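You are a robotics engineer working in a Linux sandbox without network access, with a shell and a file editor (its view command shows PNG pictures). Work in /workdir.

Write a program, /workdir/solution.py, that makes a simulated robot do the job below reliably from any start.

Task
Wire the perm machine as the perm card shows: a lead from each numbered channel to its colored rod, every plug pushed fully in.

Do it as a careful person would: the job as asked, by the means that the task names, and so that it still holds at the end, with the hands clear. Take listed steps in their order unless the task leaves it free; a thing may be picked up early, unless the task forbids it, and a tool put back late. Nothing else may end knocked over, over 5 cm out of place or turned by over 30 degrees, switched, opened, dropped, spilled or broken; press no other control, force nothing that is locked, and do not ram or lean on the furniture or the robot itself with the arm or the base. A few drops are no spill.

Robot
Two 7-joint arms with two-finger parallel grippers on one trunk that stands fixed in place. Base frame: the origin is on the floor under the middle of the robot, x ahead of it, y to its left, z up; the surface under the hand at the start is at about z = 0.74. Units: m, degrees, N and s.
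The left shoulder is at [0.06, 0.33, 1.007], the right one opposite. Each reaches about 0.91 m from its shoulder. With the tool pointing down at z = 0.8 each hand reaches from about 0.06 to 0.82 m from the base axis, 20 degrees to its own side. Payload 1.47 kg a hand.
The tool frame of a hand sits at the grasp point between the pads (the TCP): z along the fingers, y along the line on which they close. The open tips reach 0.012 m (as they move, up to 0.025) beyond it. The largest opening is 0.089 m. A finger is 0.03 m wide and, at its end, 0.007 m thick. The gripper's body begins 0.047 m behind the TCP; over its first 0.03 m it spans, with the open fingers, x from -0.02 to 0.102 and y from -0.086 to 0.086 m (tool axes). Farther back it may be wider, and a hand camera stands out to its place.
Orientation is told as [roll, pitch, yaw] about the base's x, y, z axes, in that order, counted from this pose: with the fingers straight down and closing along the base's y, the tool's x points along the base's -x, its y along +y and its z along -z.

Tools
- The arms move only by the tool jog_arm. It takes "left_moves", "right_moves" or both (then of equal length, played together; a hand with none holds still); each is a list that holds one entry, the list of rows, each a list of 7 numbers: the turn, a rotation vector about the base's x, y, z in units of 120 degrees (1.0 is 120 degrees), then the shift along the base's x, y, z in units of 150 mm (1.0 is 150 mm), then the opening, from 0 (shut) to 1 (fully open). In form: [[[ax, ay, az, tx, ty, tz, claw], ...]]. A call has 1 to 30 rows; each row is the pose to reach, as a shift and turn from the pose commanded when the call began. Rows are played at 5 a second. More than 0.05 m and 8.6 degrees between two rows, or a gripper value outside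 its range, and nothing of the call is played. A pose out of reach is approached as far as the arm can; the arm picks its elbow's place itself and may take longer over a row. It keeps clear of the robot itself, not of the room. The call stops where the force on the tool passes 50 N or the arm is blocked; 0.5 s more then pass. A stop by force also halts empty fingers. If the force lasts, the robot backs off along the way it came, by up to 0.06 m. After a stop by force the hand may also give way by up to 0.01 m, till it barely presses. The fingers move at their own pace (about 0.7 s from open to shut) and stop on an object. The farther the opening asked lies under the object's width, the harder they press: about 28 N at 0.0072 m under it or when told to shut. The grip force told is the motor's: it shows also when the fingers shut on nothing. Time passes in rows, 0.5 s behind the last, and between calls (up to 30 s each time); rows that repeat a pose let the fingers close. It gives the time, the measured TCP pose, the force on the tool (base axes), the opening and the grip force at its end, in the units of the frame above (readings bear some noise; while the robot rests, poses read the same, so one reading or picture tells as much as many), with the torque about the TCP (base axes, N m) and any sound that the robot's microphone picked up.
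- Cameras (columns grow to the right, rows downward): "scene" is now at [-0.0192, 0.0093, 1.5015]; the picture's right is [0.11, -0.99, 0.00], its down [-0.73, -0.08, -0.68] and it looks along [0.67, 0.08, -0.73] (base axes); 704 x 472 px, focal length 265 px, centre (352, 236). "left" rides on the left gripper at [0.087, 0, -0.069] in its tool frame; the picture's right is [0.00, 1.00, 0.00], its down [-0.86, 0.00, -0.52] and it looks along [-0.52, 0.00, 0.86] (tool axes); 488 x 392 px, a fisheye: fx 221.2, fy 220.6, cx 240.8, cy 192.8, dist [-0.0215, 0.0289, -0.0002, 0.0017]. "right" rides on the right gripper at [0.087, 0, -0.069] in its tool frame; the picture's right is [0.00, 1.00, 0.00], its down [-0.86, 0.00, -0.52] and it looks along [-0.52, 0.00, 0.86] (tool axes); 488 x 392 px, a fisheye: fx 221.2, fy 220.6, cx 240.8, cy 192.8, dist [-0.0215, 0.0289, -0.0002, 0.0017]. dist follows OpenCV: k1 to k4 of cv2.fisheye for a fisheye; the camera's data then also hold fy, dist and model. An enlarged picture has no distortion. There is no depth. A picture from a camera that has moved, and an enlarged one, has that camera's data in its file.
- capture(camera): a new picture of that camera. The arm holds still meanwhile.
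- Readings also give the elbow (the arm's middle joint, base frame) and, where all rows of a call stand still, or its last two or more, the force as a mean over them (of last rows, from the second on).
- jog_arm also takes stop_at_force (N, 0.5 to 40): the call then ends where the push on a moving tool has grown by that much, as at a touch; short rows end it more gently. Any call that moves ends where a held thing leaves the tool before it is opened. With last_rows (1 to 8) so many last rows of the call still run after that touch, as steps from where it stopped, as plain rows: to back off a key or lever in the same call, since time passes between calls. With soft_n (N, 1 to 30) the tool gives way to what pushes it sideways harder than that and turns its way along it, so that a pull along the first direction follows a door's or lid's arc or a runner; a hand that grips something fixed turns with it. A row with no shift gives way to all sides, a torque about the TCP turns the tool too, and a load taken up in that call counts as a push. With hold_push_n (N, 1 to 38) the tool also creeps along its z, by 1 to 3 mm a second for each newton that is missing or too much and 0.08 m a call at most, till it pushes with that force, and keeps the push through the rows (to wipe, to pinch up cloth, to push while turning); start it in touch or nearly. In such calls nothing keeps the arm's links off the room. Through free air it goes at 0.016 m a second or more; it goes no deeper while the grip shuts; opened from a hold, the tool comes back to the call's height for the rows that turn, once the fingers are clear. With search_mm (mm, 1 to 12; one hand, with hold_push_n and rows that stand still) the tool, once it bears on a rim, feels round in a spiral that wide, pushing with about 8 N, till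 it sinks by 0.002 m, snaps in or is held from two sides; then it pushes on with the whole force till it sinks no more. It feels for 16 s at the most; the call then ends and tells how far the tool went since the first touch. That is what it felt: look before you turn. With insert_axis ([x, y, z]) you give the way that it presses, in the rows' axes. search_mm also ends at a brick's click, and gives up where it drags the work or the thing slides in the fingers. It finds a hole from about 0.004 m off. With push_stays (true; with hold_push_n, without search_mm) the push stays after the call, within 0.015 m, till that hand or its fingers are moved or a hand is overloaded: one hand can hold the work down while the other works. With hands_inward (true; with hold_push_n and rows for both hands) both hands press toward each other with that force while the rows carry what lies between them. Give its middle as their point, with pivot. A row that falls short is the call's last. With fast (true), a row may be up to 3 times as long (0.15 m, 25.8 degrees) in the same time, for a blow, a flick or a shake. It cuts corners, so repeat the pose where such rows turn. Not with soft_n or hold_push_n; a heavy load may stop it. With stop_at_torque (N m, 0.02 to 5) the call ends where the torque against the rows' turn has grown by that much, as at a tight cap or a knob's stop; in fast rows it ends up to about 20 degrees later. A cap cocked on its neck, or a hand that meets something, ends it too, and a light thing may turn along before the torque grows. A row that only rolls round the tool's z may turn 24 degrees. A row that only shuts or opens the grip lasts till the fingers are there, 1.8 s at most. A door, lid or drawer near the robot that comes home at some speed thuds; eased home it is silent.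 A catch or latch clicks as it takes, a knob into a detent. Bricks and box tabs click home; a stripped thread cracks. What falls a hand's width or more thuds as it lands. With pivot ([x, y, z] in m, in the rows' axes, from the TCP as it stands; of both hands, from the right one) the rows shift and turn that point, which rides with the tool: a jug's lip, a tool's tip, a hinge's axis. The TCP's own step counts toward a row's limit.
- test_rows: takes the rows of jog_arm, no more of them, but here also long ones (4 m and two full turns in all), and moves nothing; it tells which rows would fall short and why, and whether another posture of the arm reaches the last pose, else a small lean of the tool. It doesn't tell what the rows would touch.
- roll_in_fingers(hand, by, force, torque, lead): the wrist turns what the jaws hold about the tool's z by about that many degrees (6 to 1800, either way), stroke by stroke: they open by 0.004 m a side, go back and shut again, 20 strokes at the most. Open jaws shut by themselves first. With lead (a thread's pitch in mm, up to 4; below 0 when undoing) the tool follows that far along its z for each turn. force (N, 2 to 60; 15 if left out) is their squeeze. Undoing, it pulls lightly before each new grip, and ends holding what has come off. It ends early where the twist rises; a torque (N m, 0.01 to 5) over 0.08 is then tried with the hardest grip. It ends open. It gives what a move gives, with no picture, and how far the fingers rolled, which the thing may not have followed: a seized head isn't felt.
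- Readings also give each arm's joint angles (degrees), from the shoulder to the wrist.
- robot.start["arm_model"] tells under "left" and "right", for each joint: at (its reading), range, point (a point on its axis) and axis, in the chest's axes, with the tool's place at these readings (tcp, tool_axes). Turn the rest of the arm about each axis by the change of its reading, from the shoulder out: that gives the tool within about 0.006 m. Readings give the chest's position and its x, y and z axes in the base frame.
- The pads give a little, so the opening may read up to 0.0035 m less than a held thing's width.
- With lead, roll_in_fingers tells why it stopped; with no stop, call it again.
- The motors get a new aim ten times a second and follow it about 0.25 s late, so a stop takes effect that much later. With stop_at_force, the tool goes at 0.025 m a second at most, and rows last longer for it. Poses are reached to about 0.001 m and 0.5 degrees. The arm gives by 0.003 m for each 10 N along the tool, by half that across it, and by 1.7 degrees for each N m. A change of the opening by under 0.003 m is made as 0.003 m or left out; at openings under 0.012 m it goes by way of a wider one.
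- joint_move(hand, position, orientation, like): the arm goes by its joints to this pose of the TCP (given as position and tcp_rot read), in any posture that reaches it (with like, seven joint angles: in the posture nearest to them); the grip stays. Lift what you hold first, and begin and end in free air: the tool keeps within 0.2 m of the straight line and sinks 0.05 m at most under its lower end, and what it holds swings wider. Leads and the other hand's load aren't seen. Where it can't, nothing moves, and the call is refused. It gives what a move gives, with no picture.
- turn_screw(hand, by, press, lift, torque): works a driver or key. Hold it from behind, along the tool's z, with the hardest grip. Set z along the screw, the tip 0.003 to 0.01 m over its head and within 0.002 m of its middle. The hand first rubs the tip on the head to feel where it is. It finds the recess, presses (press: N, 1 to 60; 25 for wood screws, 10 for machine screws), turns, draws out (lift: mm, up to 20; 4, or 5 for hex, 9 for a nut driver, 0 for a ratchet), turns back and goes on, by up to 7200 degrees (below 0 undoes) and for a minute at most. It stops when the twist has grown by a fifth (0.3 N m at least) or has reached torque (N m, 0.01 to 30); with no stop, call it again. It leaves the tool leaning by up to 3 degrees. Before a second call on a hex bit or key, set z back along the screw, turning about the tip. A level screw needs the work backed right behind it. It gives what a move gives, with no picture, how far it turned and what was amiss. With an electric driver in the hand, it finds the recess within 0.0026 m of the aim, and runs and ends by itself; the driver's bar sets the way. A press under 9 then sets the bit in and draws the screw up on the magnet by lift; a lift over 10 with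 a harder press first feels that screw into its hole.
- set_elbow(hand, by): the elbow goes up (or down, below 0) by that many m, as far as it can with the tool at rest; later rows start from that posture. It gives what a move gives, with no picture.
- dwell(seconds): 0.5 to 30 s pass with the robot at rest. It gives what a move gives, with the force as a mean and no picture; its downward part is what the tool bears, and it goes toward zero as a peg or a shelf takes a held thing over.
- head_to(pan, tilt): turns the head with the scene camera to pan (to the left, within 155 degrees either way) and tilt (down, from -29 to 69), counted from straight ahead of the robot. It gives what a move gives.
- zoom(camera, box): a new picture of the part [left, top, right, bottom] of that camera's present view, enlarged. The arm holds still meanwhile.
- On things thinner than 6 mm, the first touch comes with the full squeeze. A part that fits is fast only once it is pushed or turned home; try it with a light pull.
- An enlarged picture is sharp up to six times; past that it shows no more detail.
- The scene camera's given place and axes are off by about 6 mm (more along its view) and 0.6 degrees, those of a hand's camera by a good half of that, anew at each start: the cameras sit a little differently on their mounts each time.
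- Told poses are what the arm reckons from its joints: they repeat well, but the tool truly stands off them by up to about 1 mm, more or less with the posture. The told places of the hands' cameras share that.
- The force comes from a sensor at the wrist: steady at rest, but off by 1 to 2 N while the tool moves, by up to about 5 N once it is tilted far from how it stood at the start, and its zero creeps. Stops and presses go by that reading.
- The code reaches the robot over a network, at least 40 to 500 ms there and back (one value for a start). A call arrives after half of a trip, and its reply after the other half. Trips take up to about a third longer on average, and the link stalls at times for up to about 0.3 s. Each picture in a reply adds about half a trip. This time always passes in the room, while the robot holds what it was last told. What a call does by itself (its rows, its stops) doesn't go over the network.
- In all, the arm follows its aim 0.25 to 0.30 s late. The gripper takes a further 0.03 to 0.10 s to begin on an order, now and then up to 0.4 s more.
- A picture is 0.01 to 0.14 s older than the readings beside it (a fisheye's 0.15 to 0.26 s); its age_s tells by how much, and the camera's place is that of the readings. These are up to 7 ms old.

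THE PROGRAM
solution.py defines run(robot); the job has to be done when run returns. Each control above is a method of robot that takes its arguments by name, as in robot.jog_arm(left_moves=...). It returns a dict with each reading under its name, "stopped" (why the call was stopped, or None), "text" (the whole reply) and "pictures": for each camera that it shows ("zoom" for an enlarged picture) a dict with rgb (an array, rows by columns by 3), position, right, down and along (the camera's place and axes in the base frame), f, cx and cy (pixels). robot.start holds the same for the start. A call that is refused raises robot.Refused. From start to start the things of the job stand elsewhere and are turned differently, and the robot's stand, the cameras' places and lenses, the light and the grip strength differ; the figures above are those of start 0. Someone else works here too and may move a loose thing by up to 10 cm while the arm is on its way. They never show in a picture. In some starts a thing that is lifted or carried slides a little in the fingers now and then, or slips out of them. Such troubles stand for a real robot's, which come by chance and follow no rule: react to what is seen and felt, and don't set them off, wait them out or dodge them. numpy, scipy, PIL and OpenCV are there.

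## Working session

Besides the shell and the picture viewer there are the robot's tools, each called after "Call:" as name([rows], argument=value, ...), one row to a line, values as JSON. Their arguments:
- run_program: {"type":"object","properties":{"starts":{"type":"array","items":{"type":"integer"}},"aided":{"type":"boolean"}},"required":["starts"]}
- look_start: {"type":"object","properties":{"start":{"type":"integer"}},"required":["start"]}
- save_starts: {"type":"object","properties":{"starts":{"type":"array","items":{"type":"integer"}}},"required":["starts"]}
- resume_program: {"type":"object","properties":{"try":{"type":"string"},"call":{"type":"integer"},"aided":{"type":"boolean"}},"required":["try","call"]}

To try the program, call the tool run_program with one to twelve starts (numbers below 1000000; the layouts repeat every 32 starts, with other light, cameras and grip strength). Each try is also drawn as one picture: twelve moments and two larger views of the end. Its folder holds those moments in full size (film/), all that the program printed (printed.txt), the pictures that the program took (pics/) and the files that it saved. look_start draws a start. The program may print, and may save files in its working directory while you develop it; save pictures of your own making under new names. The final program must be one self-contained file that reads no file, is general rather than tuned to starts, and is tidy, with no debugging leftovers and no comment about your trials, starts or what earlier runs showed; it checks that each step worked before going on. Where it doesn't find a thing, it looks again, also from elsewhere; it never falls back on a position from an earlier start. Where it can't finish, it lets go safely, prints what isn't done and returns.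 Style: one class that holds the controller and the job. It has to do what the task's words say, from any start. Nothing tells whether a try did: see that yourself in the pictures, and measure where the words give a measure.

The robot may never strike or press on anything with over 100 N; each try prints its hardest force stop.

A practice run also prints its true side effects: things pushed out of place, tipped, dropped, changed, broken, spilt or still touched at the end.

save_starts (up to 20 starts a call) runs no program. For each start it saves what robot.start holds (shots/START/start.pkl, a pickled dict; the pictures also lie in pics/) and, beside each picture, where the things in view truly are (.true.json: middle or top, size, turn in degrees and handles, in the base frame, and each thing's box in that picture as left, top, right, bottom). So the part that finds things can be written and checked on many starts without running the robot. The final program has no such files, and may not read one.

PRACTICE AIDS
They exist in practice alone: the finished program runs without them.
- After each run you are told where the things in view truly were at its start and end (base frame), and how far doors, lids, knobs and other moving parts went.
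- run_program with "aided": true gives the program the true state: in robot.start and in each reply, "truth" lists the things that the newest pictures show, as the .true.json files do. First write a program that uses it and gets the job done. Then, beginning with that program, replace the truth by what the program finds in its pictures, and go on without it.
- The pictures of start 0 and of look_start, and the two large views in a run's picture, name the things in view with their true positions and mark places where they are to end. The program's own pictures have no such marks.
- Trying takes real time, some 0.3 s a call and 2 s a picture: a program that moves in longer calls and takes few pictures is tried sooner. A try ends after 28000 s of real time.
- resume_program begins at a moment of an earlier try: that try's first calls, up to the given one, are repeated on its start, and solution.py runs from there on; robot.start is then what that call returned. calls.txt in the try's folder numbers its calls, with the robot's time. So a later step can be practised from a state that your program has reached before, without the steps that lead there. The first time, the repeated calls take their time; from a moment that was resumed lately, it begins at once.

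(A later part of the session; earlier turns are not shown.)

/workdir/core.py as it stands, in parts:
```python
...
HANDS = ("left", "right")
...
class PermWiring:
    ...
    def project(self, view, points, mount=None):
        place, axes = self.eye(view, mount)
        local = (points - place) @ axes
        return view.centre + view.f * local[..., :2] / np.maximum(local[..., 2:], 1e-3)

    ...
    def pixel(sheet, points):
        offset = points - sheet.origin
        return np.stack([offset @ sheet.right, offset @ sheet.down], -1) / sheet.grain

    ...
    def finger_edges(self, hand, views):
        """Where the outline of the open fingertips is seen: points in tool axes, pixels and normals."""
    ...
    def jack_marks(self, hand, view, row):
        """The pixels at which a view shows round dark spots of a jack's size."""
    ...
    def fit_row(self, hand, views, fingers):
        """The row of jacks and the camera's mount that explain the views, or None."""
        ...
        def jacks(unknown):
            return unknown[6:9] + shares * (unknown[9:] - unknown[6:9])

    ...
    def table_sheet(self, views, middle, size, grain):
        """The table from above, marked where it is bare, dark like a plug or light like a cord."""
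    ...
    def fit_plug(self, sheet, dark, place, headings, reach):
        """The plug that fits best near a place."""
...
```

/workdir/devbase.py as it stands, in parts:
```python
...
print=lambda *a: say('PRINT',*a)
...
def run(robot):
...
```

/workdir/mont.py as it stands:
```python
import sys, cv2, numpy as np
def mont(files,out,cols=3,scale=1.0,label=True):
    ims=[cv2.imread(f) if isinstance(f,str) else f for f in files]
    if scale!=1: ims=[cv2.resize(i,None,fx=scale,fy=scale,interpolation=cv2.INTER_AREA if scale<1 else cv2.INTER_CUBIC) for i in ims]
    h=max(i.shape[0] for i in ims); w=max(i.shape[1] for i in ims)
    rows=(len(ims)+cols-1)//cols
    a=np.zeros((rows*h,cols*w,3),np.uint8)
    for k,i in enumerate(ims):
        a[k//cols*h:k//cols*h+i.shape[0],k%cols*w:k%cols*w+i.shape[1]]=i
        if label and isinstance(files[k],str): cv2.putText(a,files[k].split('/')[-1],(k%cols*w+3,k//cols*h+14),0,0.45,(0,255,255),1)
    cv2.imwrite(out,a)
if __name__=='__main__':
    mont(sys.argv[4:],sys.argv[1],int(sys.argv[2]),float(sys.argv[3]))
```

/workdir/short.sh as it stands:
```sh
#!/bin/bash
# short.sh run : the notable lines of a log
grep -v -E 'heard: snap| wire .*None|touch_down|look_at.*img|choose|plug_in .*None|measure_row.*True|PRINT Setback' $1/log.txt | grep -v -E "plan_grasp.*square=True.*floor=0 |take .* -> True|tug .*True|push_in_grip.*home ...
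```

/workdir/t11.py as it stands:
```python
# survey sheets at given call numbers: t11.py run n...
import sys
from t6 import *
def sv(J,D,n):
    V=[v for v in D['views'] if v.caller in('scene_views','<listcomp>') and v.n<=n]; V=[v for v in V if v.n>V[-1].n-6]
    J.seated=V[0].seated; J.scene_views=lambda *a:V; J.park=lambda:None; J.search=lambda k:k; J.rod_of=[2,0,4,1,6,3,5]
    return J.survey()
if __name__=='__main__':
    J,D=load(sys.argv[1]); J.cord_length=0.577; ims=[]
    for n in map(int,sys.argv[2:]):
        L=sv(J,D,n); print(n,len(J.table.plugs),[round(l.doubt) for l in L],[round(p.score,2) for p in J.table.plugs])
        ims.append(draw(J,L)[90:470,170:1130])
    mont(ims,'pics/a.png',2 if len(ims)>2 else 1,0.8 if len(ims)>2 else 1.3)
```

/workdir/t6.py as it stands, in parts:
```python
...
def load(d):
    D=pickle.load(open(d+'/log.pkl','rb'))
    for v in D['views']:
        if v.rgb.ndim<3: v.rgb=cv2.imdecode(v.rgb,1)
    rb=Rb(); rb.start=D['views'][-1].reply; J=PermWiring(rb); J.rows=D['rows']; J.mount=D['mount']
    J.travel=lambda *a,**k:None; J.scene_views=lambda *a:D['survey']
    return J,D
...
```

```bash
cd /workdir && ./short.sh runs/024_start12 150 | head -75; python3 t11.py runs/024_start12 $(grep '^==' runs/024_start12/log.txt | awk '{print $2}' | head -12 | tr '\n' ' ')
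```

```text
== 41 t38.4 survey 14 0.576 [20, 7, 9, 6, 10, 9, 7] [0.18, 0.25, -0.24, 0.15, -0.07, -0.2, -0.27] {'left': set(), 'right': set()}
41-41 t38.4 plan_grasp  -> None
50-54 t91.7 lay_down [right (0.4067,-0.3341,0.7400)] -> {place=(0.4067,-0.3341) heading=-89.1}
41-54 t91.7 drag [right {place=(0.5867,-0.2848) heading=-89.26}] -> None
== 63 t94.5 survey 14 0.576 [25, 7, 8, 11, 14, 8, 7] [0.18, -0.24, 0.15, -0.07, 0.19, -0.2, -0.27] {'left': set(), 'right': set()}
65-65 t103.5 plan_grasp  -> {square=False behind=0.0105 floor=0.004 roll=0 heading=78.8 opening=0.021 depth=0.003}
63-69 t111.0 take [left {place=(0.5060,0.2772) heading=75.83}] -> False w 0.0136
69-73 t119.8 lay_down [left] -> {place=(0.3490,0.2861) heading=89.79}
== 82 t122.6 survey 14 0.576 [16, 9, 6, 10, 8, 9, 7] [0.18, -0.24, 0.15, -0.07, -0.2, -0.2, -0.27] {'left': set(), 'right': set()}
91-91 t143.3 plan_grasp  -> {square=False behind=0.0105 floor=0 roll=10 heading=-79.16 opening=0.021 depth=0.004022}
89-97 t154.2 take [right {place=(0.5766,-0.1061) heading=-78.76}] -> False w 0.014
97-101 t163.4 lay_down [right] -> {place=(0.3628,-0.0339) heading=-89.1}
103-103 t164.8 plan_grasp  -> {square=False behind=0.018 floor=0 roll=0 heading=-107.6 opening=0.018 depth=0.007}
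101-107 t172.8 take [right {place=(0.3628,-0.0339) heading=-89.1}] -> False w 0.0136
107-111 t180.7 lay_down [right] -> {place=(0.3628,-0.0339) heading=-89.1}
82-111 t180.7 wire [{plugs={{place=(0.4764,0.5057) heading=90.39} {place=(0.5766,-0.1061) heading=-78.76}} doubt=16.34} {5 3}] SETBACK a plug could no
111-115 t188.2 lay_down [left] -> {place=(0.4447,0.4758) heading=89.79}
== 129 t198.2 survey 14 0.576 [8, 7, 17, 21, 9, 11, 8] [-0.24, 0.15, -0.07, -0.17, -0.2, -0.2, -0.27] {'left': set(), 'right': set()}
172-181 t263.6 push_in_grip [right ] -> snapped
183-186 t269.9 push_from_behind [right 3] -> None
== 198 t277.5 survey 12 0.576 [10, 9, 12, 10, 10, 8] [-0.17, -0.24, -0.07, -0.2, -0.2, -0.27] {'left': {5}, 'right': {3}}
200-200 t287.3 plan_grasp  -> {square=False behind=0.0105 floor=0.004 roll=0 heading=87.85 opening=0.021 depth=0.003}
198-204 t295.2 take [left {place=(0.4734,0.4029) heading=92.4}] -> False w 0.0136
204-208 t303.1 lay_down [left] -> {place=(0.4796,0.4557) heading=89.79}
== 217 t306.1 survey 12 0.576 [9, 9, 11, 9, 11, 8] [-0.17, -0.24, -0.11, -0.2, -0.2, -0.27] {'left': {5}, 'right': {3}}
219-219 t317.9 plan_grasp  -> {square=False behind=0.0105 floor=0.004 roll=0 heading=90.48 opening=0.021 depth=0.003}
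217-223 t325.5 take [left {place=(0.4805,0.4554) heading=83.87}] -> False w 0.0136
223-227 t333.2 lay_down [left] -> {place=(0.4395,0.4258) heading=89.79}
== 236 t336.1 survey 12 0.576 [11, 9, 10, 13, 10, 8] [-0.17, -0.24, -0.2, -0.15, -0.2, -0.27] {'left': {5}, 'right': {3}}
238-238 t345.5 plan_grasp  -> {square=False behind=0.0105 floor=0.004 roll=0 heading=108.4 opening=0.021 depth=0.003}
236-242 t353.4 take [left {place=(0.4399,0.4281) heading=100.1}] -> False w 0.0136
242-246 t361.1 lay_down [left] -> {place=(0.4796,0.4557) heading=89.79}
== 255 t363.9 survey 12 0.576 [7, 9, 10, 10, 10, 9] [-0.17, -0.24, -0.11, -0.2, -0.2, -0.27] {'left': {5}, 'right': {3}}
   push left -1.6/-0 0.5/0 1.5/3 2.7/6 4.0/11 4.8/13 6.6/15 8.9/15S 8.9/21 off [-0.  -0.3] w 0.0132
298-309 t431.7 push_in_grip [right ] -> snapped
311-314 t438.6 push_from_behind [right 1] -> None
== 326 t445.5 survey 10 0.576 [7, 8, 11, 14, 8] [-0.12, -0.24, -0.2, -0.2, -0.27] {'left': {3, 5}, 'right': {1, 3}}
335-335 t464.4 plan_grasp  -> {square=False behind=-0.018 floor=0 roll=0 heading=-104.1 opening=0.021 depth=0.007}
333-339 t471.9 take [right {place=(0.3901,-0.0749) heading=-106.8}] -> False w 0.0136
339-343 t479.9 lay_down [right] -> {place=(0.3628,-0.0339) heading=-89.1}
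379-388 t525.5 push_in_grip [right ] -> snapped
390-393 t531.7 push_from_behind [right 4] -> None
== 405 t539.0 survey 7 0.576 [11, 15, 8] [-0.2, -0.2, -0.27] {'left': {2, 3, 5}, 'right': {1, 3, 4}}
   ** 413 ['heard: thud, thud']
414-418 t586.0 lay_down [left (0.4101,0.5859,0.7400)] -> {place=(0.4101,0.5859) heading=89.79}
405-418 t586.0 drag [left {place=(0.3753,0.5581) heading=84.06}] -> None
   ** 419 ['heard: thud, thud']
== 427 t588.8 survey 4 0.576 [7, 11] [-0.3, -0.2] {'left': {2, 3, 5}, 'right': {1, 3, 4}}
== 493 t662.8 survey 2 0.576 [9] [-0.3] {'left': {2, 3, 5, 6}, 'right': {1, 3, 4, 5}}
500-502 t680.4 look_at [right {place=(0.2614,-0.2247) heading=-112.1}] SETBACK a plug was not where the head had seen it
500-502 t680.4 take [right {place=(0.2614,-0.2247) heading=-112.1}] SETBACK a plug was not where the head had seen it
493-502 t680.4 wire [{plugs={{place=(0.3064,0.3799) heading=75.16} {place=(0.2614,-0.2247) heading=-112.1}} doubt=8.785} {1 0}] SETBACK a plug was not
502-506 t689.0 lay_down [left] -> {place=(0.3392,0.3562) heading=89.79}
== 520 t698.9 survey 2 0.576 [9] [-0.27] {'left': {2, 3, 5, 6}, 'right': {1, 3, 4, 5}}
527-529 t716.8 look_at [right {place=(0.2611,-0.2268) heading=-112.4}] SETBACK a plug was not where the head had seen it
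527-529 t716.8 take [right {place=(0.2611,-0.2268) heading=-112.4}] SETBACK a plug was not where the head had seen it
520-529 t716.8 wire [{plugs={{place=(0.3408,0.3632) heading=71.95} {place=(0.2611,-0.2268) heading=-112.4}} doubt=8.811} {1 0}] SETBACK a plug was not
529-533 t725.6 lay_down [left] -> {place=(0.3042,0.3563) heading=89.79}
== 547 t736.2 survey 2 0.576 [10] [-0.31] {'left': {2, 3, 5, 6}, 'right': {1, 3, 4, 5}}
556-560 t780.9 lay_down [left (0.4101,0.5859,0.7400)] -> {place=(0.4101,0.5859) heading=89.79}
547-560 t780.9 drag [left {place=(0.3054,0.3619) heading=77.93}] -> None
== 569 t783.8 survey 2 0.576 [13] [-0.2] {'left': {2, 3, 5, 6}, 'right': {1, 3, 4, 5}}
574-575 t798.4 gauge [left] -> 0.002 w 0.0132
   push left -1.3/0 0.4/3 1.5/6 2.8/10 4.1/14 7.6/12S 8.7/15 8.8/24 off [-0.   0.8] w 0.0132
   push right -1.4/0 0.9/0 2.8/0 4.9/0 6.0/1 off [ 2.2 -0.5] w 0.0136
611-616 t847.1 push_in_grip [right ] -> missed
619-628 t857.8 push_in_grip [right ] -> snapped
630-633 t864.6 push_from_behind [right 0] -> None
645-663 t917.0 search  -> []
== 663 t917.0 survey 0 0.576 [] [] {'left': {1, 2, 3, 5, 6}, 'right': {0, 1, 3, 4, 5}}
670-688 t961.1 search  -> []
== 688 t961.1 survey 0 0.576 [] [] {'left': {1, 2, 3, 5, 6}, 'right': {0, 1, 3, 4, 5}}
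695-713 t1002.6 search  -> []
== 713 t1002.6 survey 0 0.576 [] [] {'left': {1, 2, 3, 5, 6}, 'right': {0, 1, 3, 4, 5}}
720-738 t1044.6 search  -> []
41 14 [18, 10, 7, 6, 10, 8, 7] [np.float32(0.89), np.float32(0.88), np.float32(0.85), np.float32(0.82), np.float32(0.84), np.float32(0.85), np.float32(0.82), np.float32(0.84), np.float32(0.79), np.float32(0.81), np.float32(0.81), np.float32(0.8), np.float32(0.74), np.float32(0.68)]
63 14 [26, 7, 8, 11, 15, 7, 8] [np.float32(0.89), np.float32(0.86), np.float32(0.86), np.float32(0.85), np.float32(0.82), np.float32(0.83), np.float32(0.85), np.float32(0.82), np.float32(0.84), np.float32(0.8), np.float32(0.79), np.float32(0.81), np.float32(0.81), np.float32(0.75)]
82 14 [16, 8, 6, 11, 12, 8, 7] [np.float32(0.88), np.float32(0.88), np.float32(0.87), np.float32(0.85), np.float32(0.82), np.float32(0.81), np.float32(0.84), np.float32(0.85), np.float32(0.82), np.float32(0.84), np.float32(0.79), np.float32(0.81), np.float32(0.81), np.float32(0.74)]
129 14 [8, 6, 13, 24, 10, 10, 8] [np.float32(0.89), np.float32(0.87), np.float32(0.87), np.float32(0.85), np.float32(0.85), np.float32(0.82), np.float32(0.81), np.float32(0.83), np.float32(0.85), np.float32(0.8), np.float32(0.73), np.float32(0.81), np.float32(0.76), np.float32(0.74)]
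198 12 [14, 8, 11, 12, 10, 8] [np.float32(0.89), np.float32(0.87), np.float32(0.87), np.float32(0.82), np.float32(0.84), np.float32(0.81), np.float32(0.85), np.float32(0.76), np.float32(0.82), np.float32(0.81), np.float32(0.74), np.float32(0.76)]
217 12 [8, 8, 10, 12, 9, 8] [np.float32(0.89), np.float32(0.88), np.float32(0.87), np.float32(0.86), np.float32(0.82), np.float32(0.81), np.float32(0.85), np.float32(0.81), np.float32(0.81), np.float32(0.75), np.float32(0.74), np.float32(0.74)]
236 12 [11, 9, 13, 13, 9, 8] [np.float32(0.89), np.float32(0.88), np.float32(0.85), np.float32(0.87), np.float32(0.82), np.float32(0.81), np.float32(0.85), np.float32(0.81), np.float32(0.81), np.float32(0.77), np.float32(0.74), np.float32(0.65)]
255 12 [7, 8, 8, 13, 9, 8] [np.float32(0.89), np.float32(0.88), np.float32(0.87), np.float32(0.86), np.float32(0.82), np.float32(0.81), np.float32(0.85), np.float32(0.81), np.float32(0.81), np.float32(0.8), np.float32(0.74), np.float32(0.78)]
326 10 [8, 8, 14, 13, 7] [np.float32(0.89), np.float32(0.87), np.float32(0.87), np.float32(0.82), np.float32(0.81), np.float32(0.86), np.float32(0.79), np.float32(0.8), np.float32(0.76), np.float32(0.66)]
405 7 [14, 14, 8] [np.float32(0.89), np.float32(0.87), np.float32(0.87), np.float32(0.84), np.float32(0.84), np.float32(0.82), np.float32(0.78)]
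427 4 [8, 10] [np.float32(0.86), np.float32(0.87), np.float32(0.82), np.float32(0.82)]
493 2 [10] [np.float32(0.87), np.float32(0.82)]
```

View /workdir/pics/a.png

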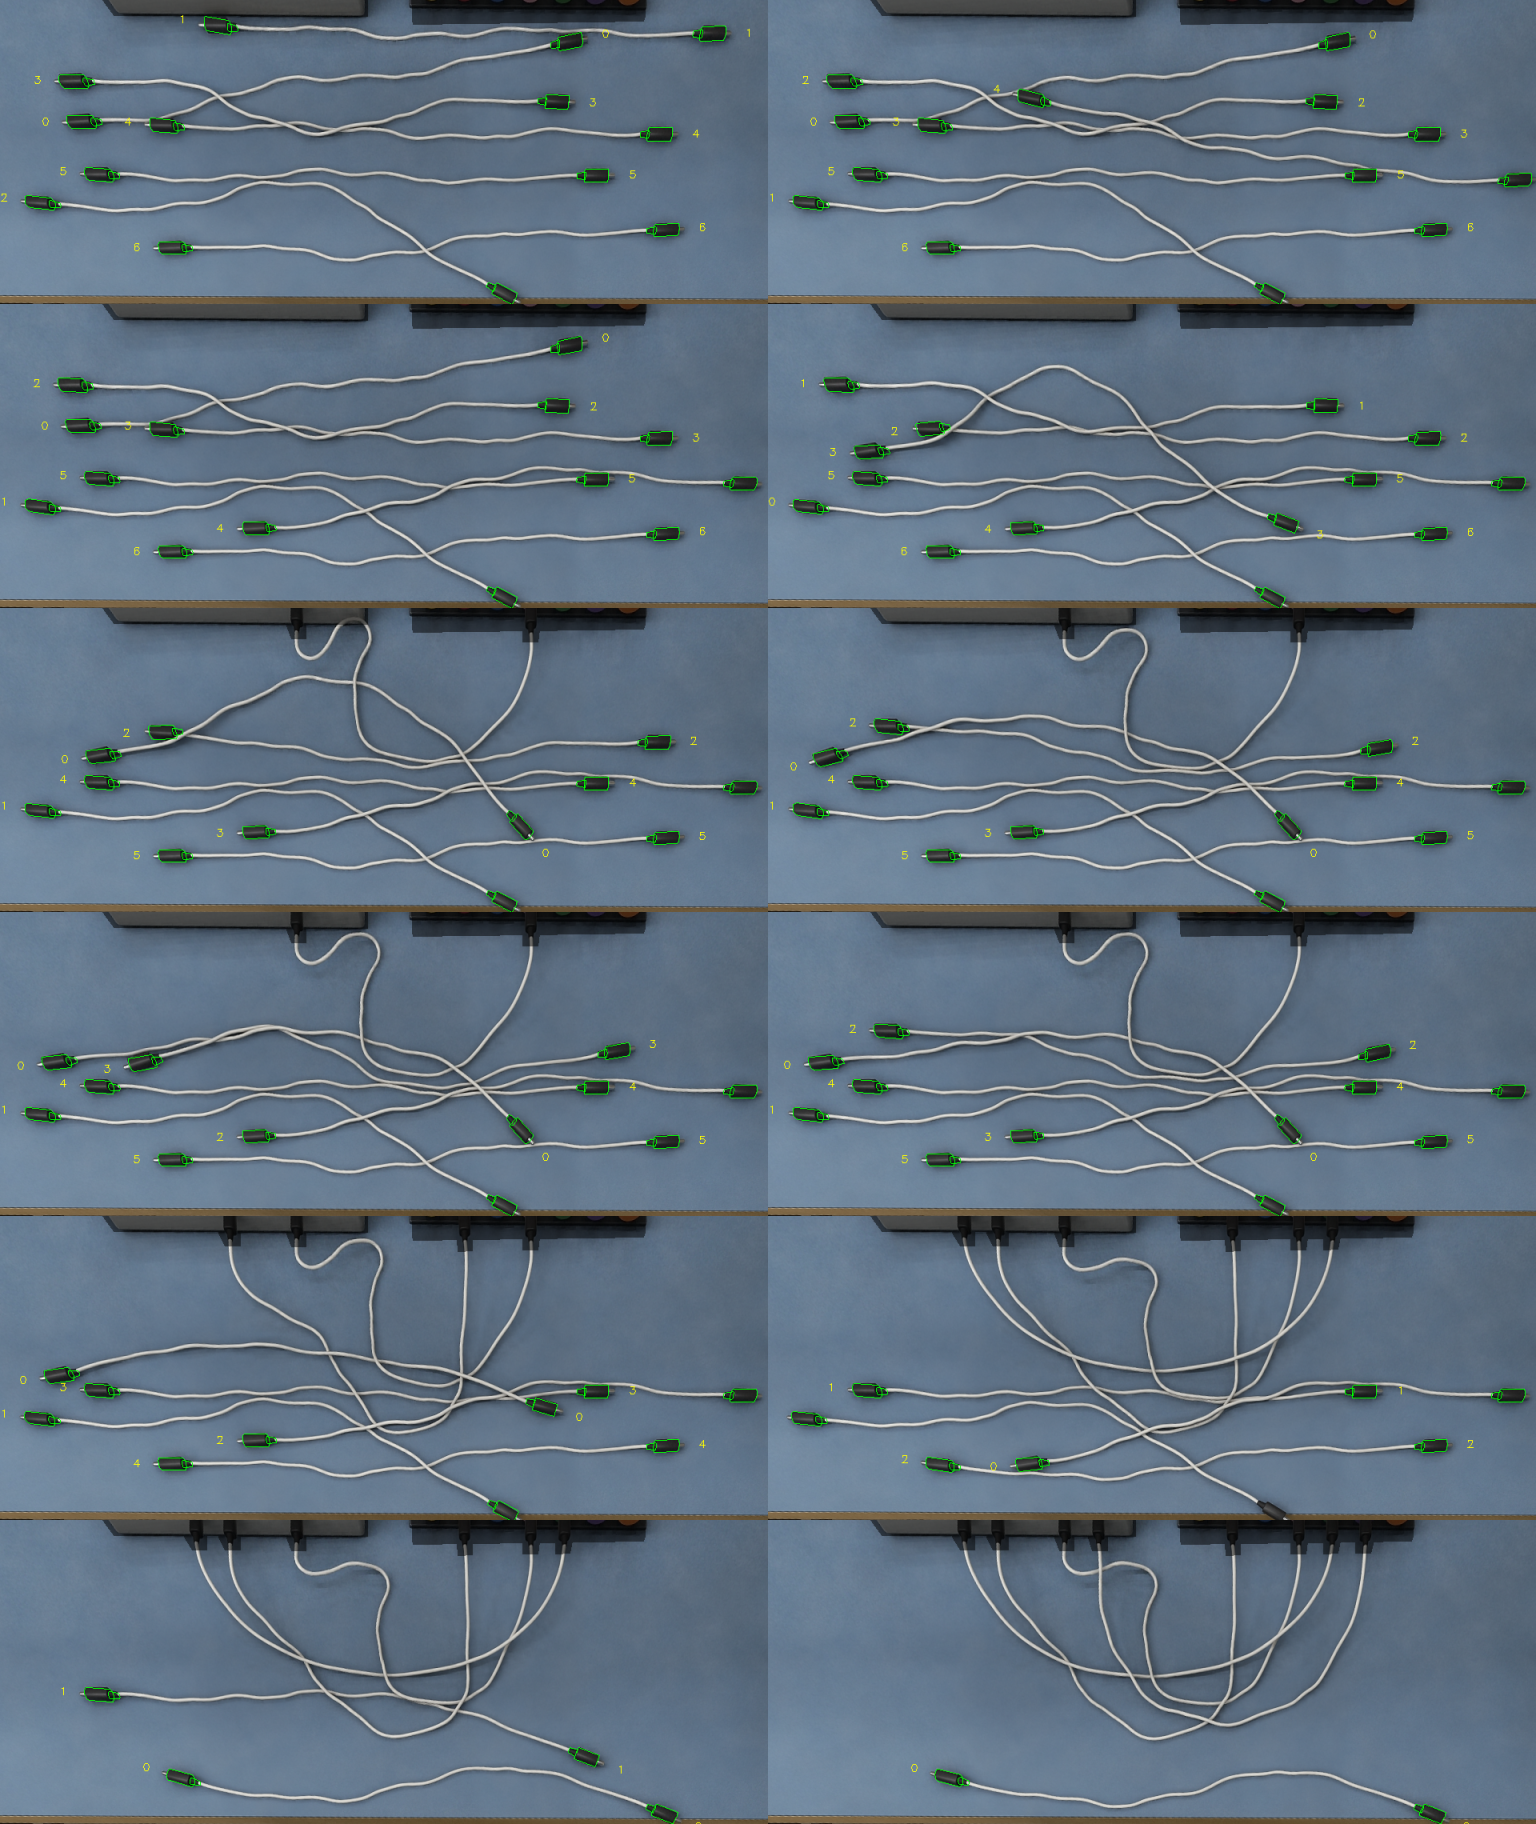

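```bash
cd /workdir && python3 - <<'E'
from t6 import *
J,D=load('runs/024_start3')
for v in D['views']:
    r=v.reply
    if r['right_joint angles'][0]<-40 or r['right_elbow'][1]<-0.45: print(v.n,v.caller,v.camera,r['right_position'],r['right_tcp_rot'],r['right_joint angles'],r['right_elbow'])
print(J.rows['right'].jacks[[0,-1]])
S=pickle.load(open('shots/0/start.pkl','rb'))
import pprint
pprint.pprint(S['arm_model']['right'],width=200,compact=True)
for s in (0,1,3,12):
    print(s,open(f'runs/024_start{s}/log.txt').read().split('END')[-1][60:])
E
sed -n 48,58p runs/024_start3/calls.txt | cut -c1-200
```

```text
251 gauge right [0.236, -0.2331, 0.7651] [0.0, 0.0, -110.3] [79.7, -63.4, -79.6, 176.2, -77.7, 64.2, 5.8] [0.0649, -0.5929, 1.1469]
262 gauge right [0.4685, -0.1749, 0.8135] [-0.1, -0.1, 0.4] [121.9, -72.0, -88.3, 128.5, -74.9, 80.3, -110.9] [0.252, -0.5381, 1.099]
264 gauge left [0.4687, -0.1748, 0.8135] [-0.1, -0.1, 0.3] [121.9, -72.0, -88.3, 128.6, -74.9, 80.2, -110.8] [0.252, -0.5381, 1.099]
278 standing_out left [0.4687, -0.1747, 0.8136] [-0.1, -0.1, 0.3] [121.9, -72.0, -88.3, 128.5, -74.9, 80.2, -110.8] [0.252, -0.5381, 1.099]
280 gauge right [0.5145, -0.1744, 0.7985] [-0.1, -0.1, 0.3] [127.5, -73.8, -92.3, 119.5, -77.0, 80.2, -114.7] [0.2729, -0.522, 1.087]
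299 standing_out right [0.5154, -0.1751, 0.8553] [0.0, -0.1, 0.2] [126.4, -69.9, -86.0, 117.7, -70.4, 84.1, -116.4] [0.265, -0.519, 1.1111]
394 look_at right [0.2393, -0.2644, 0.8324] [0.3, 0.2, -90.0] [62.3, -75.5, -55.3, 176.6, -54.8, 77.2, -30.5] [-0.0299, -0.5951, 1.109]
431 look_at right [0.3596, -0.2539, 0.8321] [0.4, 0.0, -89.8] [85.9, -55.7, -73.7, 154.7, -60.7, 65.6, -30.8] [0.0941, -0.5669, 1.1839]
468 look_at right [0.2389, -0.2642, 0.8321] [0.0, -0.3, -89.9] [64.0, -76.0, -56.2, 176.1, -55.6, 78.4, -29.4] [-0.022, -0.5981, 1.1062]
472 gauge right [0.2349, -0.2689, 0.7651] [0.0, -0.2, -112.2] [62.0, -58.7, -73.8, 179.9, -73.9, 59.0, -5.8] [-0.01, -0.5681, 1.172]
483 gauge right [0.4682, -0.2947, 0.8133] [0.1, -0.3, 0.0] [100.9, -67.7, -87.9, 134.6, -72.5, 75.8, -126.1] [0.1631, -0.5861, 1.12]
485 gauge left [0.468, -0.2946, 0.8136] [0.1, -0.4, -0.1] [100.8, -67.7, -87.8, 134.7, -72.6, 75.7, -126.1] [0.1621, -0.5861, 1.1202]
499 standing_out left [0.4681, -0.2946, 0.8136] [0.1, -0.4, -0.1] [100.8, -67.7, -87.8, 134.7, -72.6, 75.7, -126.1] [0.1621, -0.5861, 1.1202]
501 gauge right [0.5132, -0.2942, 0.7978] [0.1, -0.4, 0.0] [108.7, -69.1, -93.0, 125.6, -74.6, 75.3, -128.1] [0.1982, -0.5731, 1.109]
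521 standing_out right [0.5156, -0.2948, 0.8555] [-0.2, -0.2, 0.3] [107.6, -66.5, -85.5, 123.3, -68.1, 80.9, -130.2] [0.1908, -0.5689, 1.1279]
555 gauge right [0.4679, -0.3351, 0.8138] [-0.1, -0.2, 0.4] [-55.6, 6.3, 54.4, 141.2, -9.1, 35.3, -174.3] [0.131, -0.3571, 1.2949]
557 gauge left [0.4676, -0.3349, 0.8136] [-0.1, -0.1, 0.3] [-55.5, 6.3, 54.3, 141.2, -9.0, 35.3, -174.3] [0.1301, -0.3569, 1.295]
571 standing_out left [0.4676, -0.3348, 0.8135] [-0.1, -0.1, 0.3] [-55.5, 6.3, 54.3, 141.2, -9.0, 35.3, -174.3] [0.1311, -0.3569, 1.295]
573 gauge right [0.513, -0.3348, 0.7982] [-0.1, -0.1, 0.3] [-47.6, 19.0, 46.8, 131.3, -23.1, 37.6, -164.1] [0.1758, -0.4, 1.2719]
586 standing_out right [0.5153, -0.3343, 0.8546] [-0.1, 0.0, 0.4] [-52.6, 10.5, 52.9, 129.1, -12.0, 45.1, -172.0] [0.1448, -0.3718, 1.2891]
685 gauge right [0.4705, -0.3752, 0.8132] [0.2, 0.0, 0.2] [90.3, -50.6, -93.0, 135.0, -61.3, 61.4, -143.5] [0.1133, -0.558, 1.1911]
687 gauge left [0.4705, -0.375, 0.8132] [0.2, 0.0, 0.2] [90.3, -50.6, -93.0, 135.0, -61.3, 61.4, -143.5] [0.1133, -0.558, 1.1911]
702 standing_out left [0.4705, -0.375, 0.8132] [0.2, 0.0, 0.2] [90.3, -50.6, -93.0, 135.0, -61.3, 61.4, -143.5] [0.1141, -0.5581, 1.191]
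704 gauge right [0.5153, -0.3744, 0.7981] [0.2, 0.0, 0.2] [101.3, -52.8, -100.8, 125.8, -62.6, 61.6, -143.8] [0.157, -0.5551, 1.176]
719 standing_out right [0.5162, -0.3756, 0.8553] [0.2, 0.0, 0.4] [97.0, -50.2, -92.1, 124.2, -56.0, 67.4, -147.0] [0.1388, -0.548, 1.1931]
801 standing_out right [0.5159, -0.3754, 0.8546] [-0.3, 0.1, 0.1] [-59.8, 12.0, 55.2, 128.3, -14.2, 45.8, -175.2] [0.143, -0.3859, 1.287]
803 standing_out right [0.5154, -0.3352, 0.8544] [-0.3, 0.1, 0.1] [-56.0, 11.7, 56.5, 128.9, -14.2, 45.6, -170.1] [0.1452, -0.3781, 1.288]
805 standing_out right [0.5154, -0.2959, 0.8545] [-0.3, 0.1, 0.1] [-51.9, 12.3, 57.3, 128.5, -14.8, 45.8, -164.8] [0.15, -0.374, 1.2871]
807 standing_out right [0.5156, -0.2568, 0.8543] [-0.3, 0.1, 0.1] [-46.8, 13.8, 57.5, 127.4, -16.6, 46.5, -158.7] [0.1588, -0.3712, 1.2851]
809 standing_out right [0.5151, -0.2157, 0.8553] [-0.3, 0.1, 0.2] [-41.3, 15.9, 57.3, 125.5, -18.5, 47.4, -152.4] [0.1701, -0.368, 1.2809]
[[ 0.5591 -0.1339  0.78  ]
 [ 0.5601 -0.3733  0.78  ]]
{'at': [37.03, -10.89, 1.2, 100.83, 0.21, 90.11, -141.81],
 'axis': [[0.0, 0.0, 1.0], [-0.6022, 0.7984, 0.0], [-0.1509, -0.1138, 0.982], [-0.6184, 0.7858, -0.0039], [0.7858, 0.6184, 0.001], [-0.6184, 0.7858, -0.0003], [-0.0005, -0.0008, -1.0]],
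 'point': [[0.06, -0.33, 0.0], [0.06, -0.33, 0.0], [0.0158, -0.3633, 0.2877], [0.0563, -0.3314, 0.2976], [0.3252, -0.1194, 0.3755], [0.3252, -0.1194, 0.3755], [0.3849, -0.0725, 0.2784]],
 'range': [[-175.0, 175.0], [-116.0, 118.0], [-175.0, 175.0], [-3.0, 181.0], [-175.0, 175.0], [-95.0, 178.0], [-175.0, 175.0]],
 'slides': [False, False, False, False, False, False, False],
 'tcp': [0.3848, -0.0726, 0.1286],
 'tool_axes': [[-1.0, -0.0003, 0.0005], [-0.0003, 1.0, -0.0008], [-0.0005, -0.0008, -1.0]]}
0 411 j1 -13.6 rows [array([0.7123, 0.4249, 0.7117, 0.1844]), array([ 0.71  ,  0.0649,  0.7098, -0.1747])] {'left': array([ 0.0007, -0.0001,  0.0013, -0.5396, -0.022 , -0.0215]), 'right': array([ 0.0016, -0.0007, -0.0025, -0.9397,  0.0255,  0.3365]), 'scene': array([-0.0013, -0.0045,  0.0054,  0.4458,  0.0231,  0.4689])} {'left': array([0.    , 0.0005, 0.    ]), 'right': array([-0.    , -0.0004,  0.    ])}

1  6}} elbow -0.3684 j1 -31.1 rows [array([0.6103, 0.4248, 0.6103, 0.1846]), array([ 0.6109,  0.0649,  0.6109, -0.1754])] {'left': array([-0.0002,  0.0011,  0.0034, -0.1749,  0.0345,  0.0606]), 'right': array([ 0.0014,  0.002 ,  0.0004, -0.686 ,  0.0388,  0.0918]), 'scene': array([ 0.0028, -0.0008,  0.0027,  0.0661,  0.2244, -0.0522])} {'left': array([0.    , 0.0002, 0.    ]), 'right': array([-0.    ,  0.0001,  0.    ])}

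3  6}} elbow -0.6021 j1 -107.8 rows [array([ 0.5597,  0.2247,  0.5596, -0.015 ]), array([ 0.5591, -0.1339,  0.5601, -0.3733])] {'left': array([-0.0023,  0.001 ,  0.006 , -0.5682, -0.0168, -0.0094]), 'right': array([ 0.0009, -0.0014,  0.0064, -0.3661, -0.0413, -0.3536]), 'scene': array([ 0.0005, -0.002 , -0.0119,  0.2423, -0.1646, -0.0274])} {'left': array([-0.    , -0.0001,  0.    ]), 'right': array([ 0.    , -0.0015,  0.    ])}

12 0.359 j1 -31.8 rows [array([0.6112, 0.425 , 0.6103, 0.1846]), array([ 0.6042,  0.0636,  0.6079, -0.1725])] {'left': array([-0.003 , -0.001 ,  0.0034, -0.5218, -0.0074,  0.1669]), 'right': array([-0.0026,  0.0012, -0.0053, -0.0307, -0.0423, -0.0926]), 'scene': array([ 0.0034,  0.0011,  0.0115, -0.0752, -0.0436,  0.5061])} {'left': array([0.    , 0.0001, 0.    ]), 'right': array([ 0.    , -0.0001,  0.    ])}

48 63.7 s jog_arm
49 68.5 s jog_arm
50 83.6 s jog_arm
51 90.1 s jog_arm
52 93.8 s jog_arm
53 95.2 s jog_arm
54 96.8 s jog_arm
55 98.5 s jog_arm
56 100.0 s joint_move
57 100.2 s capture
58 100.5 s zoom
```

```bash
cd /workdir && python3 - <<'E'
import json,glob,pickle
import numpy as np
for s in range(16):
    th=[]
    for f in glob.glob(f'/workdir/shots/{s}/**/*.true.json',recursive=True): th+=json.load(open(f))['things']
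    if s==0: print({t['name'] for t in th}); print([t for t in th if 'lead' not in t['name']][:3])
    P=np.unique(np.array([t['centre'] for t in th if t['name']=='perm lead plug']),axis=0)
    M=[t for t in th if 'machine' in t['name']]
    rs=np.linalg.norm(P[:,:2]-[0.06,-0.33],axis=1); ls=np.linalg.norm(P[:,:2]-[0.06,0.33],axis=1)
    print(s,len(P),'M',M[0]['centre'] if M else None,'xrange',P[:,0].min(),P[:,0].max(),'yr',P[:,1].min(),P[:,1].max(),'minR',rs.min().round(2),P[rs.argmin(),:2],'minL',ls.min().round(2))
E
```

```text
{'perm lead plug', 'perm lead'}
[]
0 10 M None xrange 0.445 0.683 yr -0.268 0.538 minR 0.48 [ 0.486 -0.106] minL 0.43
1 10 M None xrange 0.308 0.582 yr -0.23 0.517 minR 0.29 [ 0.315 -0.199] minL 0.3
2 10 M None xrange 0.361 0.641 yr -0.375 0.43 minR 0.3 [ 0.361 -0.292] minL 0.34
3 10 M None xrange 0.265 0.509 yr -0.425 0.357 minR 0.21 [ 0.265 -0.352] minL 0.25
4 10 M None xrange 0.356 0.653 yr -0.242 0.51 minR 0.33 [ 0.356 -0.186] minL 0.36
5 10 M None xrange 0.293 0.578 yr -0.286 0.511 minR 0.29 [ 0.32  -0.197] minL 0.25
6 10 M None xrange 0.436 0.693 yr -0.399 0.493 minR 0.41 [ 0.462 -0.264] minL 0.38
7 10 M None xrange 0.288 0.51 yr -0.284 0.485 minR 0.28 [ 0.288 -0.172] minL 0.28
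8 10 M None xrange 0.366 0.527 yr -0.301 0.394 minR 0.34 [ 0.392 -0.274] minL 0.31
9 10 M None xrange 0.358 0.547 yr -0.363 0.463 minR 0.32 [ 0.358 -0.22 ] minL 0.32
10 10 M None xrange 0.309 0.506 yr -0.357 0.405 minR 0.25 [ 0.309 -0.298] minL 0.27
11 10 M None xrange 0.317 0.586 yr -0.435 0.381 minR 0.33 [ 0.377 -0.256] minL 0.26
12 10 M None xrange 0.262 0.58 yr -0.229 0.554 minR 0.3 [ 0.344 -0.229] minL 0.26
13 10 M None xrange 0.29 0.598 yr -0.341 0.497 minR 0.28 [ 0.29  -0.176] minL 0.28
14 10 M None xrange 0.238 0.414 yr -0.282 0.481 minR 0.25 [ 0.276 -0.204] minL 0.25
15 10 M None xrange 0.347 0.632 yr -0.329 0.493 minR 0.31 [ 0.347 -0.224] minL 0.34
```

```bash
cd /workdir && cat > t13.py <<'E'
# row fits: t13.py run...
import sys
from t6 import *
for d in sys.argv[1:]:
  J,D=load(d)
  for hand in HANDS:
    V=[v for v in D['views'] if v.caller=='measure_row' and v.camera==hand][-5:]
    J.reply=V[-1].reply
    F=J.finger_edges(hand,V); r=J.fit_row(hand,V,F)
    if not r: print(d,hand,'FAIL'); continue
    row,m=r
    print(d[5:],hand,len(F[0]),row.jacks[[0,-1],:2].ravel(),'len',np.linalg.norm(row.jacks[0]-row.jacks[-1]).round(4),m)
    if len(sys.argv)==2:
      ims=[]
      for v in V:
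        mk=J.jack_marks(hand,v,row); pj=J.project(v,row.jacks,m); e=[(mk[np.linalg.norm(mk-p,axis=1).argmin()]-p) for p in pj]
        print('   ',' '.join(f'{a:.1f},{b:.1f}' if np.hypot(a,b)<12 else '--' for a,b in e))
        im=v.rgb[:,:,::-1].copy()
        for p in mk: cv2.circle(im,tuple(np.int32(p)),7,(0,255,0))
        ims.append(im[:300])
      if hand=='right': mont(ims,'pics/b.png',3,1)
E
python3 t13.py runs/024_start12
```

```text
024_start12 left 41 [0.611  0.425  0.61   0.1847] len 0.2404 [-0.003  -0.0009  0.0034 -0.4682 -0.0059  0.1739]
    0.2,0.2 0.4,0.4 0.7,0.5 -- -- -- --
    -0.6,-0.3 -0.4,-0.3 0.1,-0.0 -- -- -- --
    -- 0.3,-0.4 0.5,-0.2 0.8,-0.2 1.0,-0.1 -- --
    -- -- -- -1.4,0.3 -0.9,0.4 -0.2,0.5 --
    -- -- -- -0.7,-0.7 -0.3,-0.5 0.1,-0.5 0.5,-0.2
024_start12 right 40 [ 0.6042  0.0636  0.6079 -0.1725] len 0.2361 [-0.0026  0.0012 -0.0053 -0.031  -0.0427 -0.0891]
    -- 2.8,3.6 -- 2.8,2.4 1.6,1.8 1.3,1.0 1.0,0.5
    -- -2.1,2.5 -- -1.3,1.4 -1.2,1.0 -1.2,0.4 -1.3,-0.0
    -- -0.3,0.5 -0.2,0.1 -0.2,-0.3 -0.3,-0.6 -0.6,-1.2 --
    -0.3,-0.1 0.4,-0.6 0.9,-1.2 1.2,-1.6 -- 1.2,-2.6 --
    -0.2,0.4 0.2,0.0 0.4,-0.5 -- -- 0.1,-1.7 --
```

View /workdir/pics/b.png

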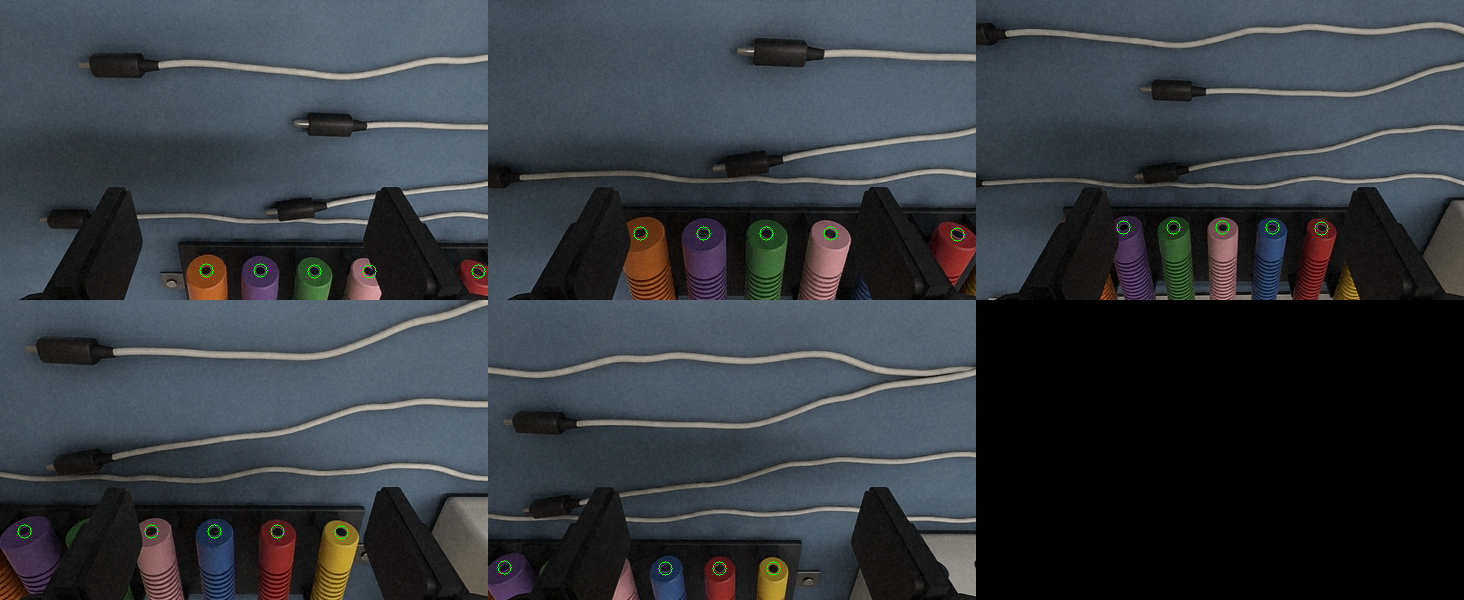

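```bash
cd /workdir && cat > t14.py <<'E'
import sys
from t6 import *
J,D=load(sys.argv[1]); hand='right'
V=[v for v in D['views'] if v.caller=='measure_row' and v.camera==hand][-5:]
J.reply=V[-1].reply
F=J.finger_edges(hand,V)
for v in V: print(v.reply['right_position'],v.reply['right_tcp_rot'],v.reply['right_gripper_width'],v.reply['right_joint angles'],v.f,v.centre, v.axes[:,2])
import core
ls=core.least_squares
def spy(f,x,**k):
    r=ls(f,x,**k); print(r.status,r.nfev,round(r.cost,1),r.x,k['args'][0].sum()); n=len(F[0]); print('  outline',r.fun[:n].round(1)); print('  marks',r.fun[n:-8].round(1)); return r
core.least_squares=spy
J.fit_row(hand,V,F)
print('no fingers'); F=tuple(f[:0] for f in F); J.fit_row(hand,V,F)
E
python3 t14.py runs/024_start12
```

```text
[0.4925, -0.1414, 0.8502] [0.0, 0.0, 0.1] 0.0888 [13.5, 9.7, 10.3, 125.9, -2.5, 44.6, -154.7] 313.4 [245.9 133.5] [ 0.5171  0.0045 -0.8559]
[0.5427, -0.1124, 0.8406] [-0.1, 0.2, 0.1] 0.0888 [14.8, 20.5, 10.2, 112.6, -4.9, 47.5, -152.4] 313.4 [245.9 133.5] [ 0.5137 -0.0013 -0.858 ]
[0.5015, -0.0528, 0.8805] [-0.1, 0.0, 0.1] 0.0888 [19.6, 15.6, 13.5, 112.5, -4.7, 52.4, -144.6] 313.4 [245.9 133.5] [ 0.5161 -0.0007 -0.8565]
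[0.5417, 0.0074, 0.8394] [-0.2, 0.2, 0.1] 0.0888 [23.9, 31.2, 13.3, 96.8, -8.6, 53.3, -139.6] 313.4 [245.9 133.5] [ 0.5153 -0.0014 -0.8571]
[0.4922, 0.0373, 0.85] [-0.1, -0.1, 0.1] 0.0888 [27.1, 26.6, 15.2, 102.4, -8.7, 52.3, -134.0] 313.4 [245.9 133.5] [ 0.5163 -0.0014 -0.8565]
2 22 27.6 [-0.0025  0.0013 -0.0053 -0.013  -0.1152 -0.1658  0.6044  0.0635  0.78    0.608  -0.1726  0.78  ] 24
  outline [ 0.3 -1.1 -1.4  0.  -1.1 -1.3  0.1 -1.1 -1.3  0.2 -1.2 -1.3  0.3 -1.1 -1.4  0.3 -1.1 -1.4  0.4 -1.2 -1.7  1.3 -0.5 -1.   1.  -0.5  1.1 -0.4  0.9 -0.4 -1.1  0.6 -0.5 -1.3  0.8 -0.3 -1.4  0.8 -0.3 -1.2]
  marks [-2.6 -3.  -2.7 -2.  -1.5 -1.5 -1.2 -0.9 -1.  -0.4  2.3 -1.9  1.4 -1.1  1.2 -0.8  1.2 -0.4  1.3 -0.   0.4 -0.2  0.3  0.2  0.3  0.4  0.4  0.7  0.7  1.2  0.3  0.4 -0.4  0.8 -0.8  1.3 -1.1  1.6 -1.1  2.3  0.2 -0.2 -0.2
  0.1 -0.4  0.5  0.1  1.4]
2 6 21.2 [-0.0026  0.0012 -0.0053 -0.031  -0.0427 -0.0891  0.6042  0.0636  0.78    0.6079 -0.1725  0.78  ] 21
  outline [ 0.4 -1.3 -1.1  0.2 -1.4 -1.   0.2 -1.3 -0.9  0.4 -1.4 -1.   0.5 -1.3 -1.1  0.5 -1.3 -1.1  0.5 -1.4 -1.4  1.  -0.5 -1.2  0.8 -0.5  0.8 -0.5  0.6 -0.5 -1.2  0.3 -0.5 -1.4  0.5 -0.4 -1.5  0.5 -0.4 -1.3]
  marks [-1.6 -1.8 -1.2 -1.1 -1.  -0.5  1.3 -1.5  1.2 -1.   1.2 -0.5  1.3  0.   0.3 -0.6  0.2 -0.1  0.2  0.3  0.3  0.6  0.6  1.2  0.3  0.1 -0.4  0.5 -0.8  1.1 -1.2  1.6 -1.2  2.6  0.2 -0.4 -0.2 -0.  -0.4  0.5 -0.1  1.7]
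no fingers
2 15 15.2 [-0.0011  0.0009 -0.006   0.0166 -0.0636 -0.614   0.6035  0.0658  0.78    0.6082 -0.1707  0.78  ] 24
  outline []
  marks [-3.3 -1.7 -3.4 -1.1 -2.2 -0.9 -1.8 -0.5 -1.5 -0.3  2.  -0.6  1.2 -0.3  1.1 -0.3  1.2 -0.1  1.5 -0.1  0.3  0.3  0.2  0.5  0.2  0.5  0.3  0.5  0.7  0.8  0.6  0.6 -0.2  0.7 -0.5  0.9 -0.8  0.9 -0.5  1.1  0.1 -0.3 -0.3
 -0.3 -0.5 -0.2  0.1 -0. ]
2 7 10.4 [-0.0003  0.0019 -0.0063  0.0062 -0.0117 -0.4909  0.6052  0.0668  0.78    0.6096 -0.1704  0.78  ] 22
  outline []
  marks [-2.9 -1.4 -2.4 -0.9 -2.  -0.6  0.7 -1.1  0.3 -0.7  0.4 -0.5  0.6 -0.3  1.  -0.1 -0.1  0.1 -0.2  0.3 -0.1  0.4  0.1  0.6  0.5  0.9  0.3  0.5 -0.2  0.6 -0.5  0.9 -0.6  1.1 -0.2  1.4  0.2 -0.5 -0.1 -0.4 -0.2 -0.2  0.4
  0.2]
```

```bash
cd /workdir && cat > t15.py <<'E'
from t11 import *
J,D=load('runs/024_start12'); J.cord_length=0.577; ims=[]
for n in (326,405,493):
    L=sv(J,D,n); S=J.table
    c=np.array([0.262,-0.025 if n<490 else -0.225,0.747]); j,i=J.pixel(S,c).astype(int)
    p=J.fit_plug(S,S.dark,c,np.arange(0,360,10),0.012); print(n,p)
    sl=np.s_[i-50:i+40,j-60:j+60]
    row=np.hstack([S.rgb[sl][:,:,::-1],np.dstack([S.dark[sl]*255]*3),np.dstack([np.clip(S.light[sl],0,1)*255]*3),np.dstack([S.top[sl]*128+S.bare[sl]*100]*3)]).astype(np.uint8)
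    ims.append(cv2.resize(row,None,fx=3,fy=3))
v=[v for v in D['views'] if v.n==502][0]; J.reply=v.reply
c=np.array([0.2614,-0.2247,0.747]); S=J.table_sheet([v],c,(0.12,0.12),0.0004); print(J.fit_plug(S,S.dark,c,np.arange(0,360,10),0.012))
row=np.hstack([S.rgb[:,:,::-1],np.dstack([S.dark*255]*3),np.dstack([np.clip(S.light,0,1)*255]*3),np.dstack([S.seen*128+S.bare*100]*3)]).astype(np.uint8)
ims.append(cv2.resize(row,(1440,360)))
cv2.imwrite('pics/a.png',np.vstack(ims))
E
python3 t15.py
```

```text
326 namespace(place=array([ 0.2596, -0.0258,  0.747 ]), score=np.float32(0.6588164), heading=-120.0)
405 namespace(place=array([ 0.2637, -0.0185,  0.747 ]), score=np.float32(0.6483509), heading=70.0)
493 namespace(place=array([ 0.2616, -0.2247,  0.747 ]), score=np.float32(0.8104605), heading=-110.0)
namespace(place=array([ 0.267 , -0.2218,  0.747 ]), score=np.float32(0.49924675), heading=80.00000416730069)
```

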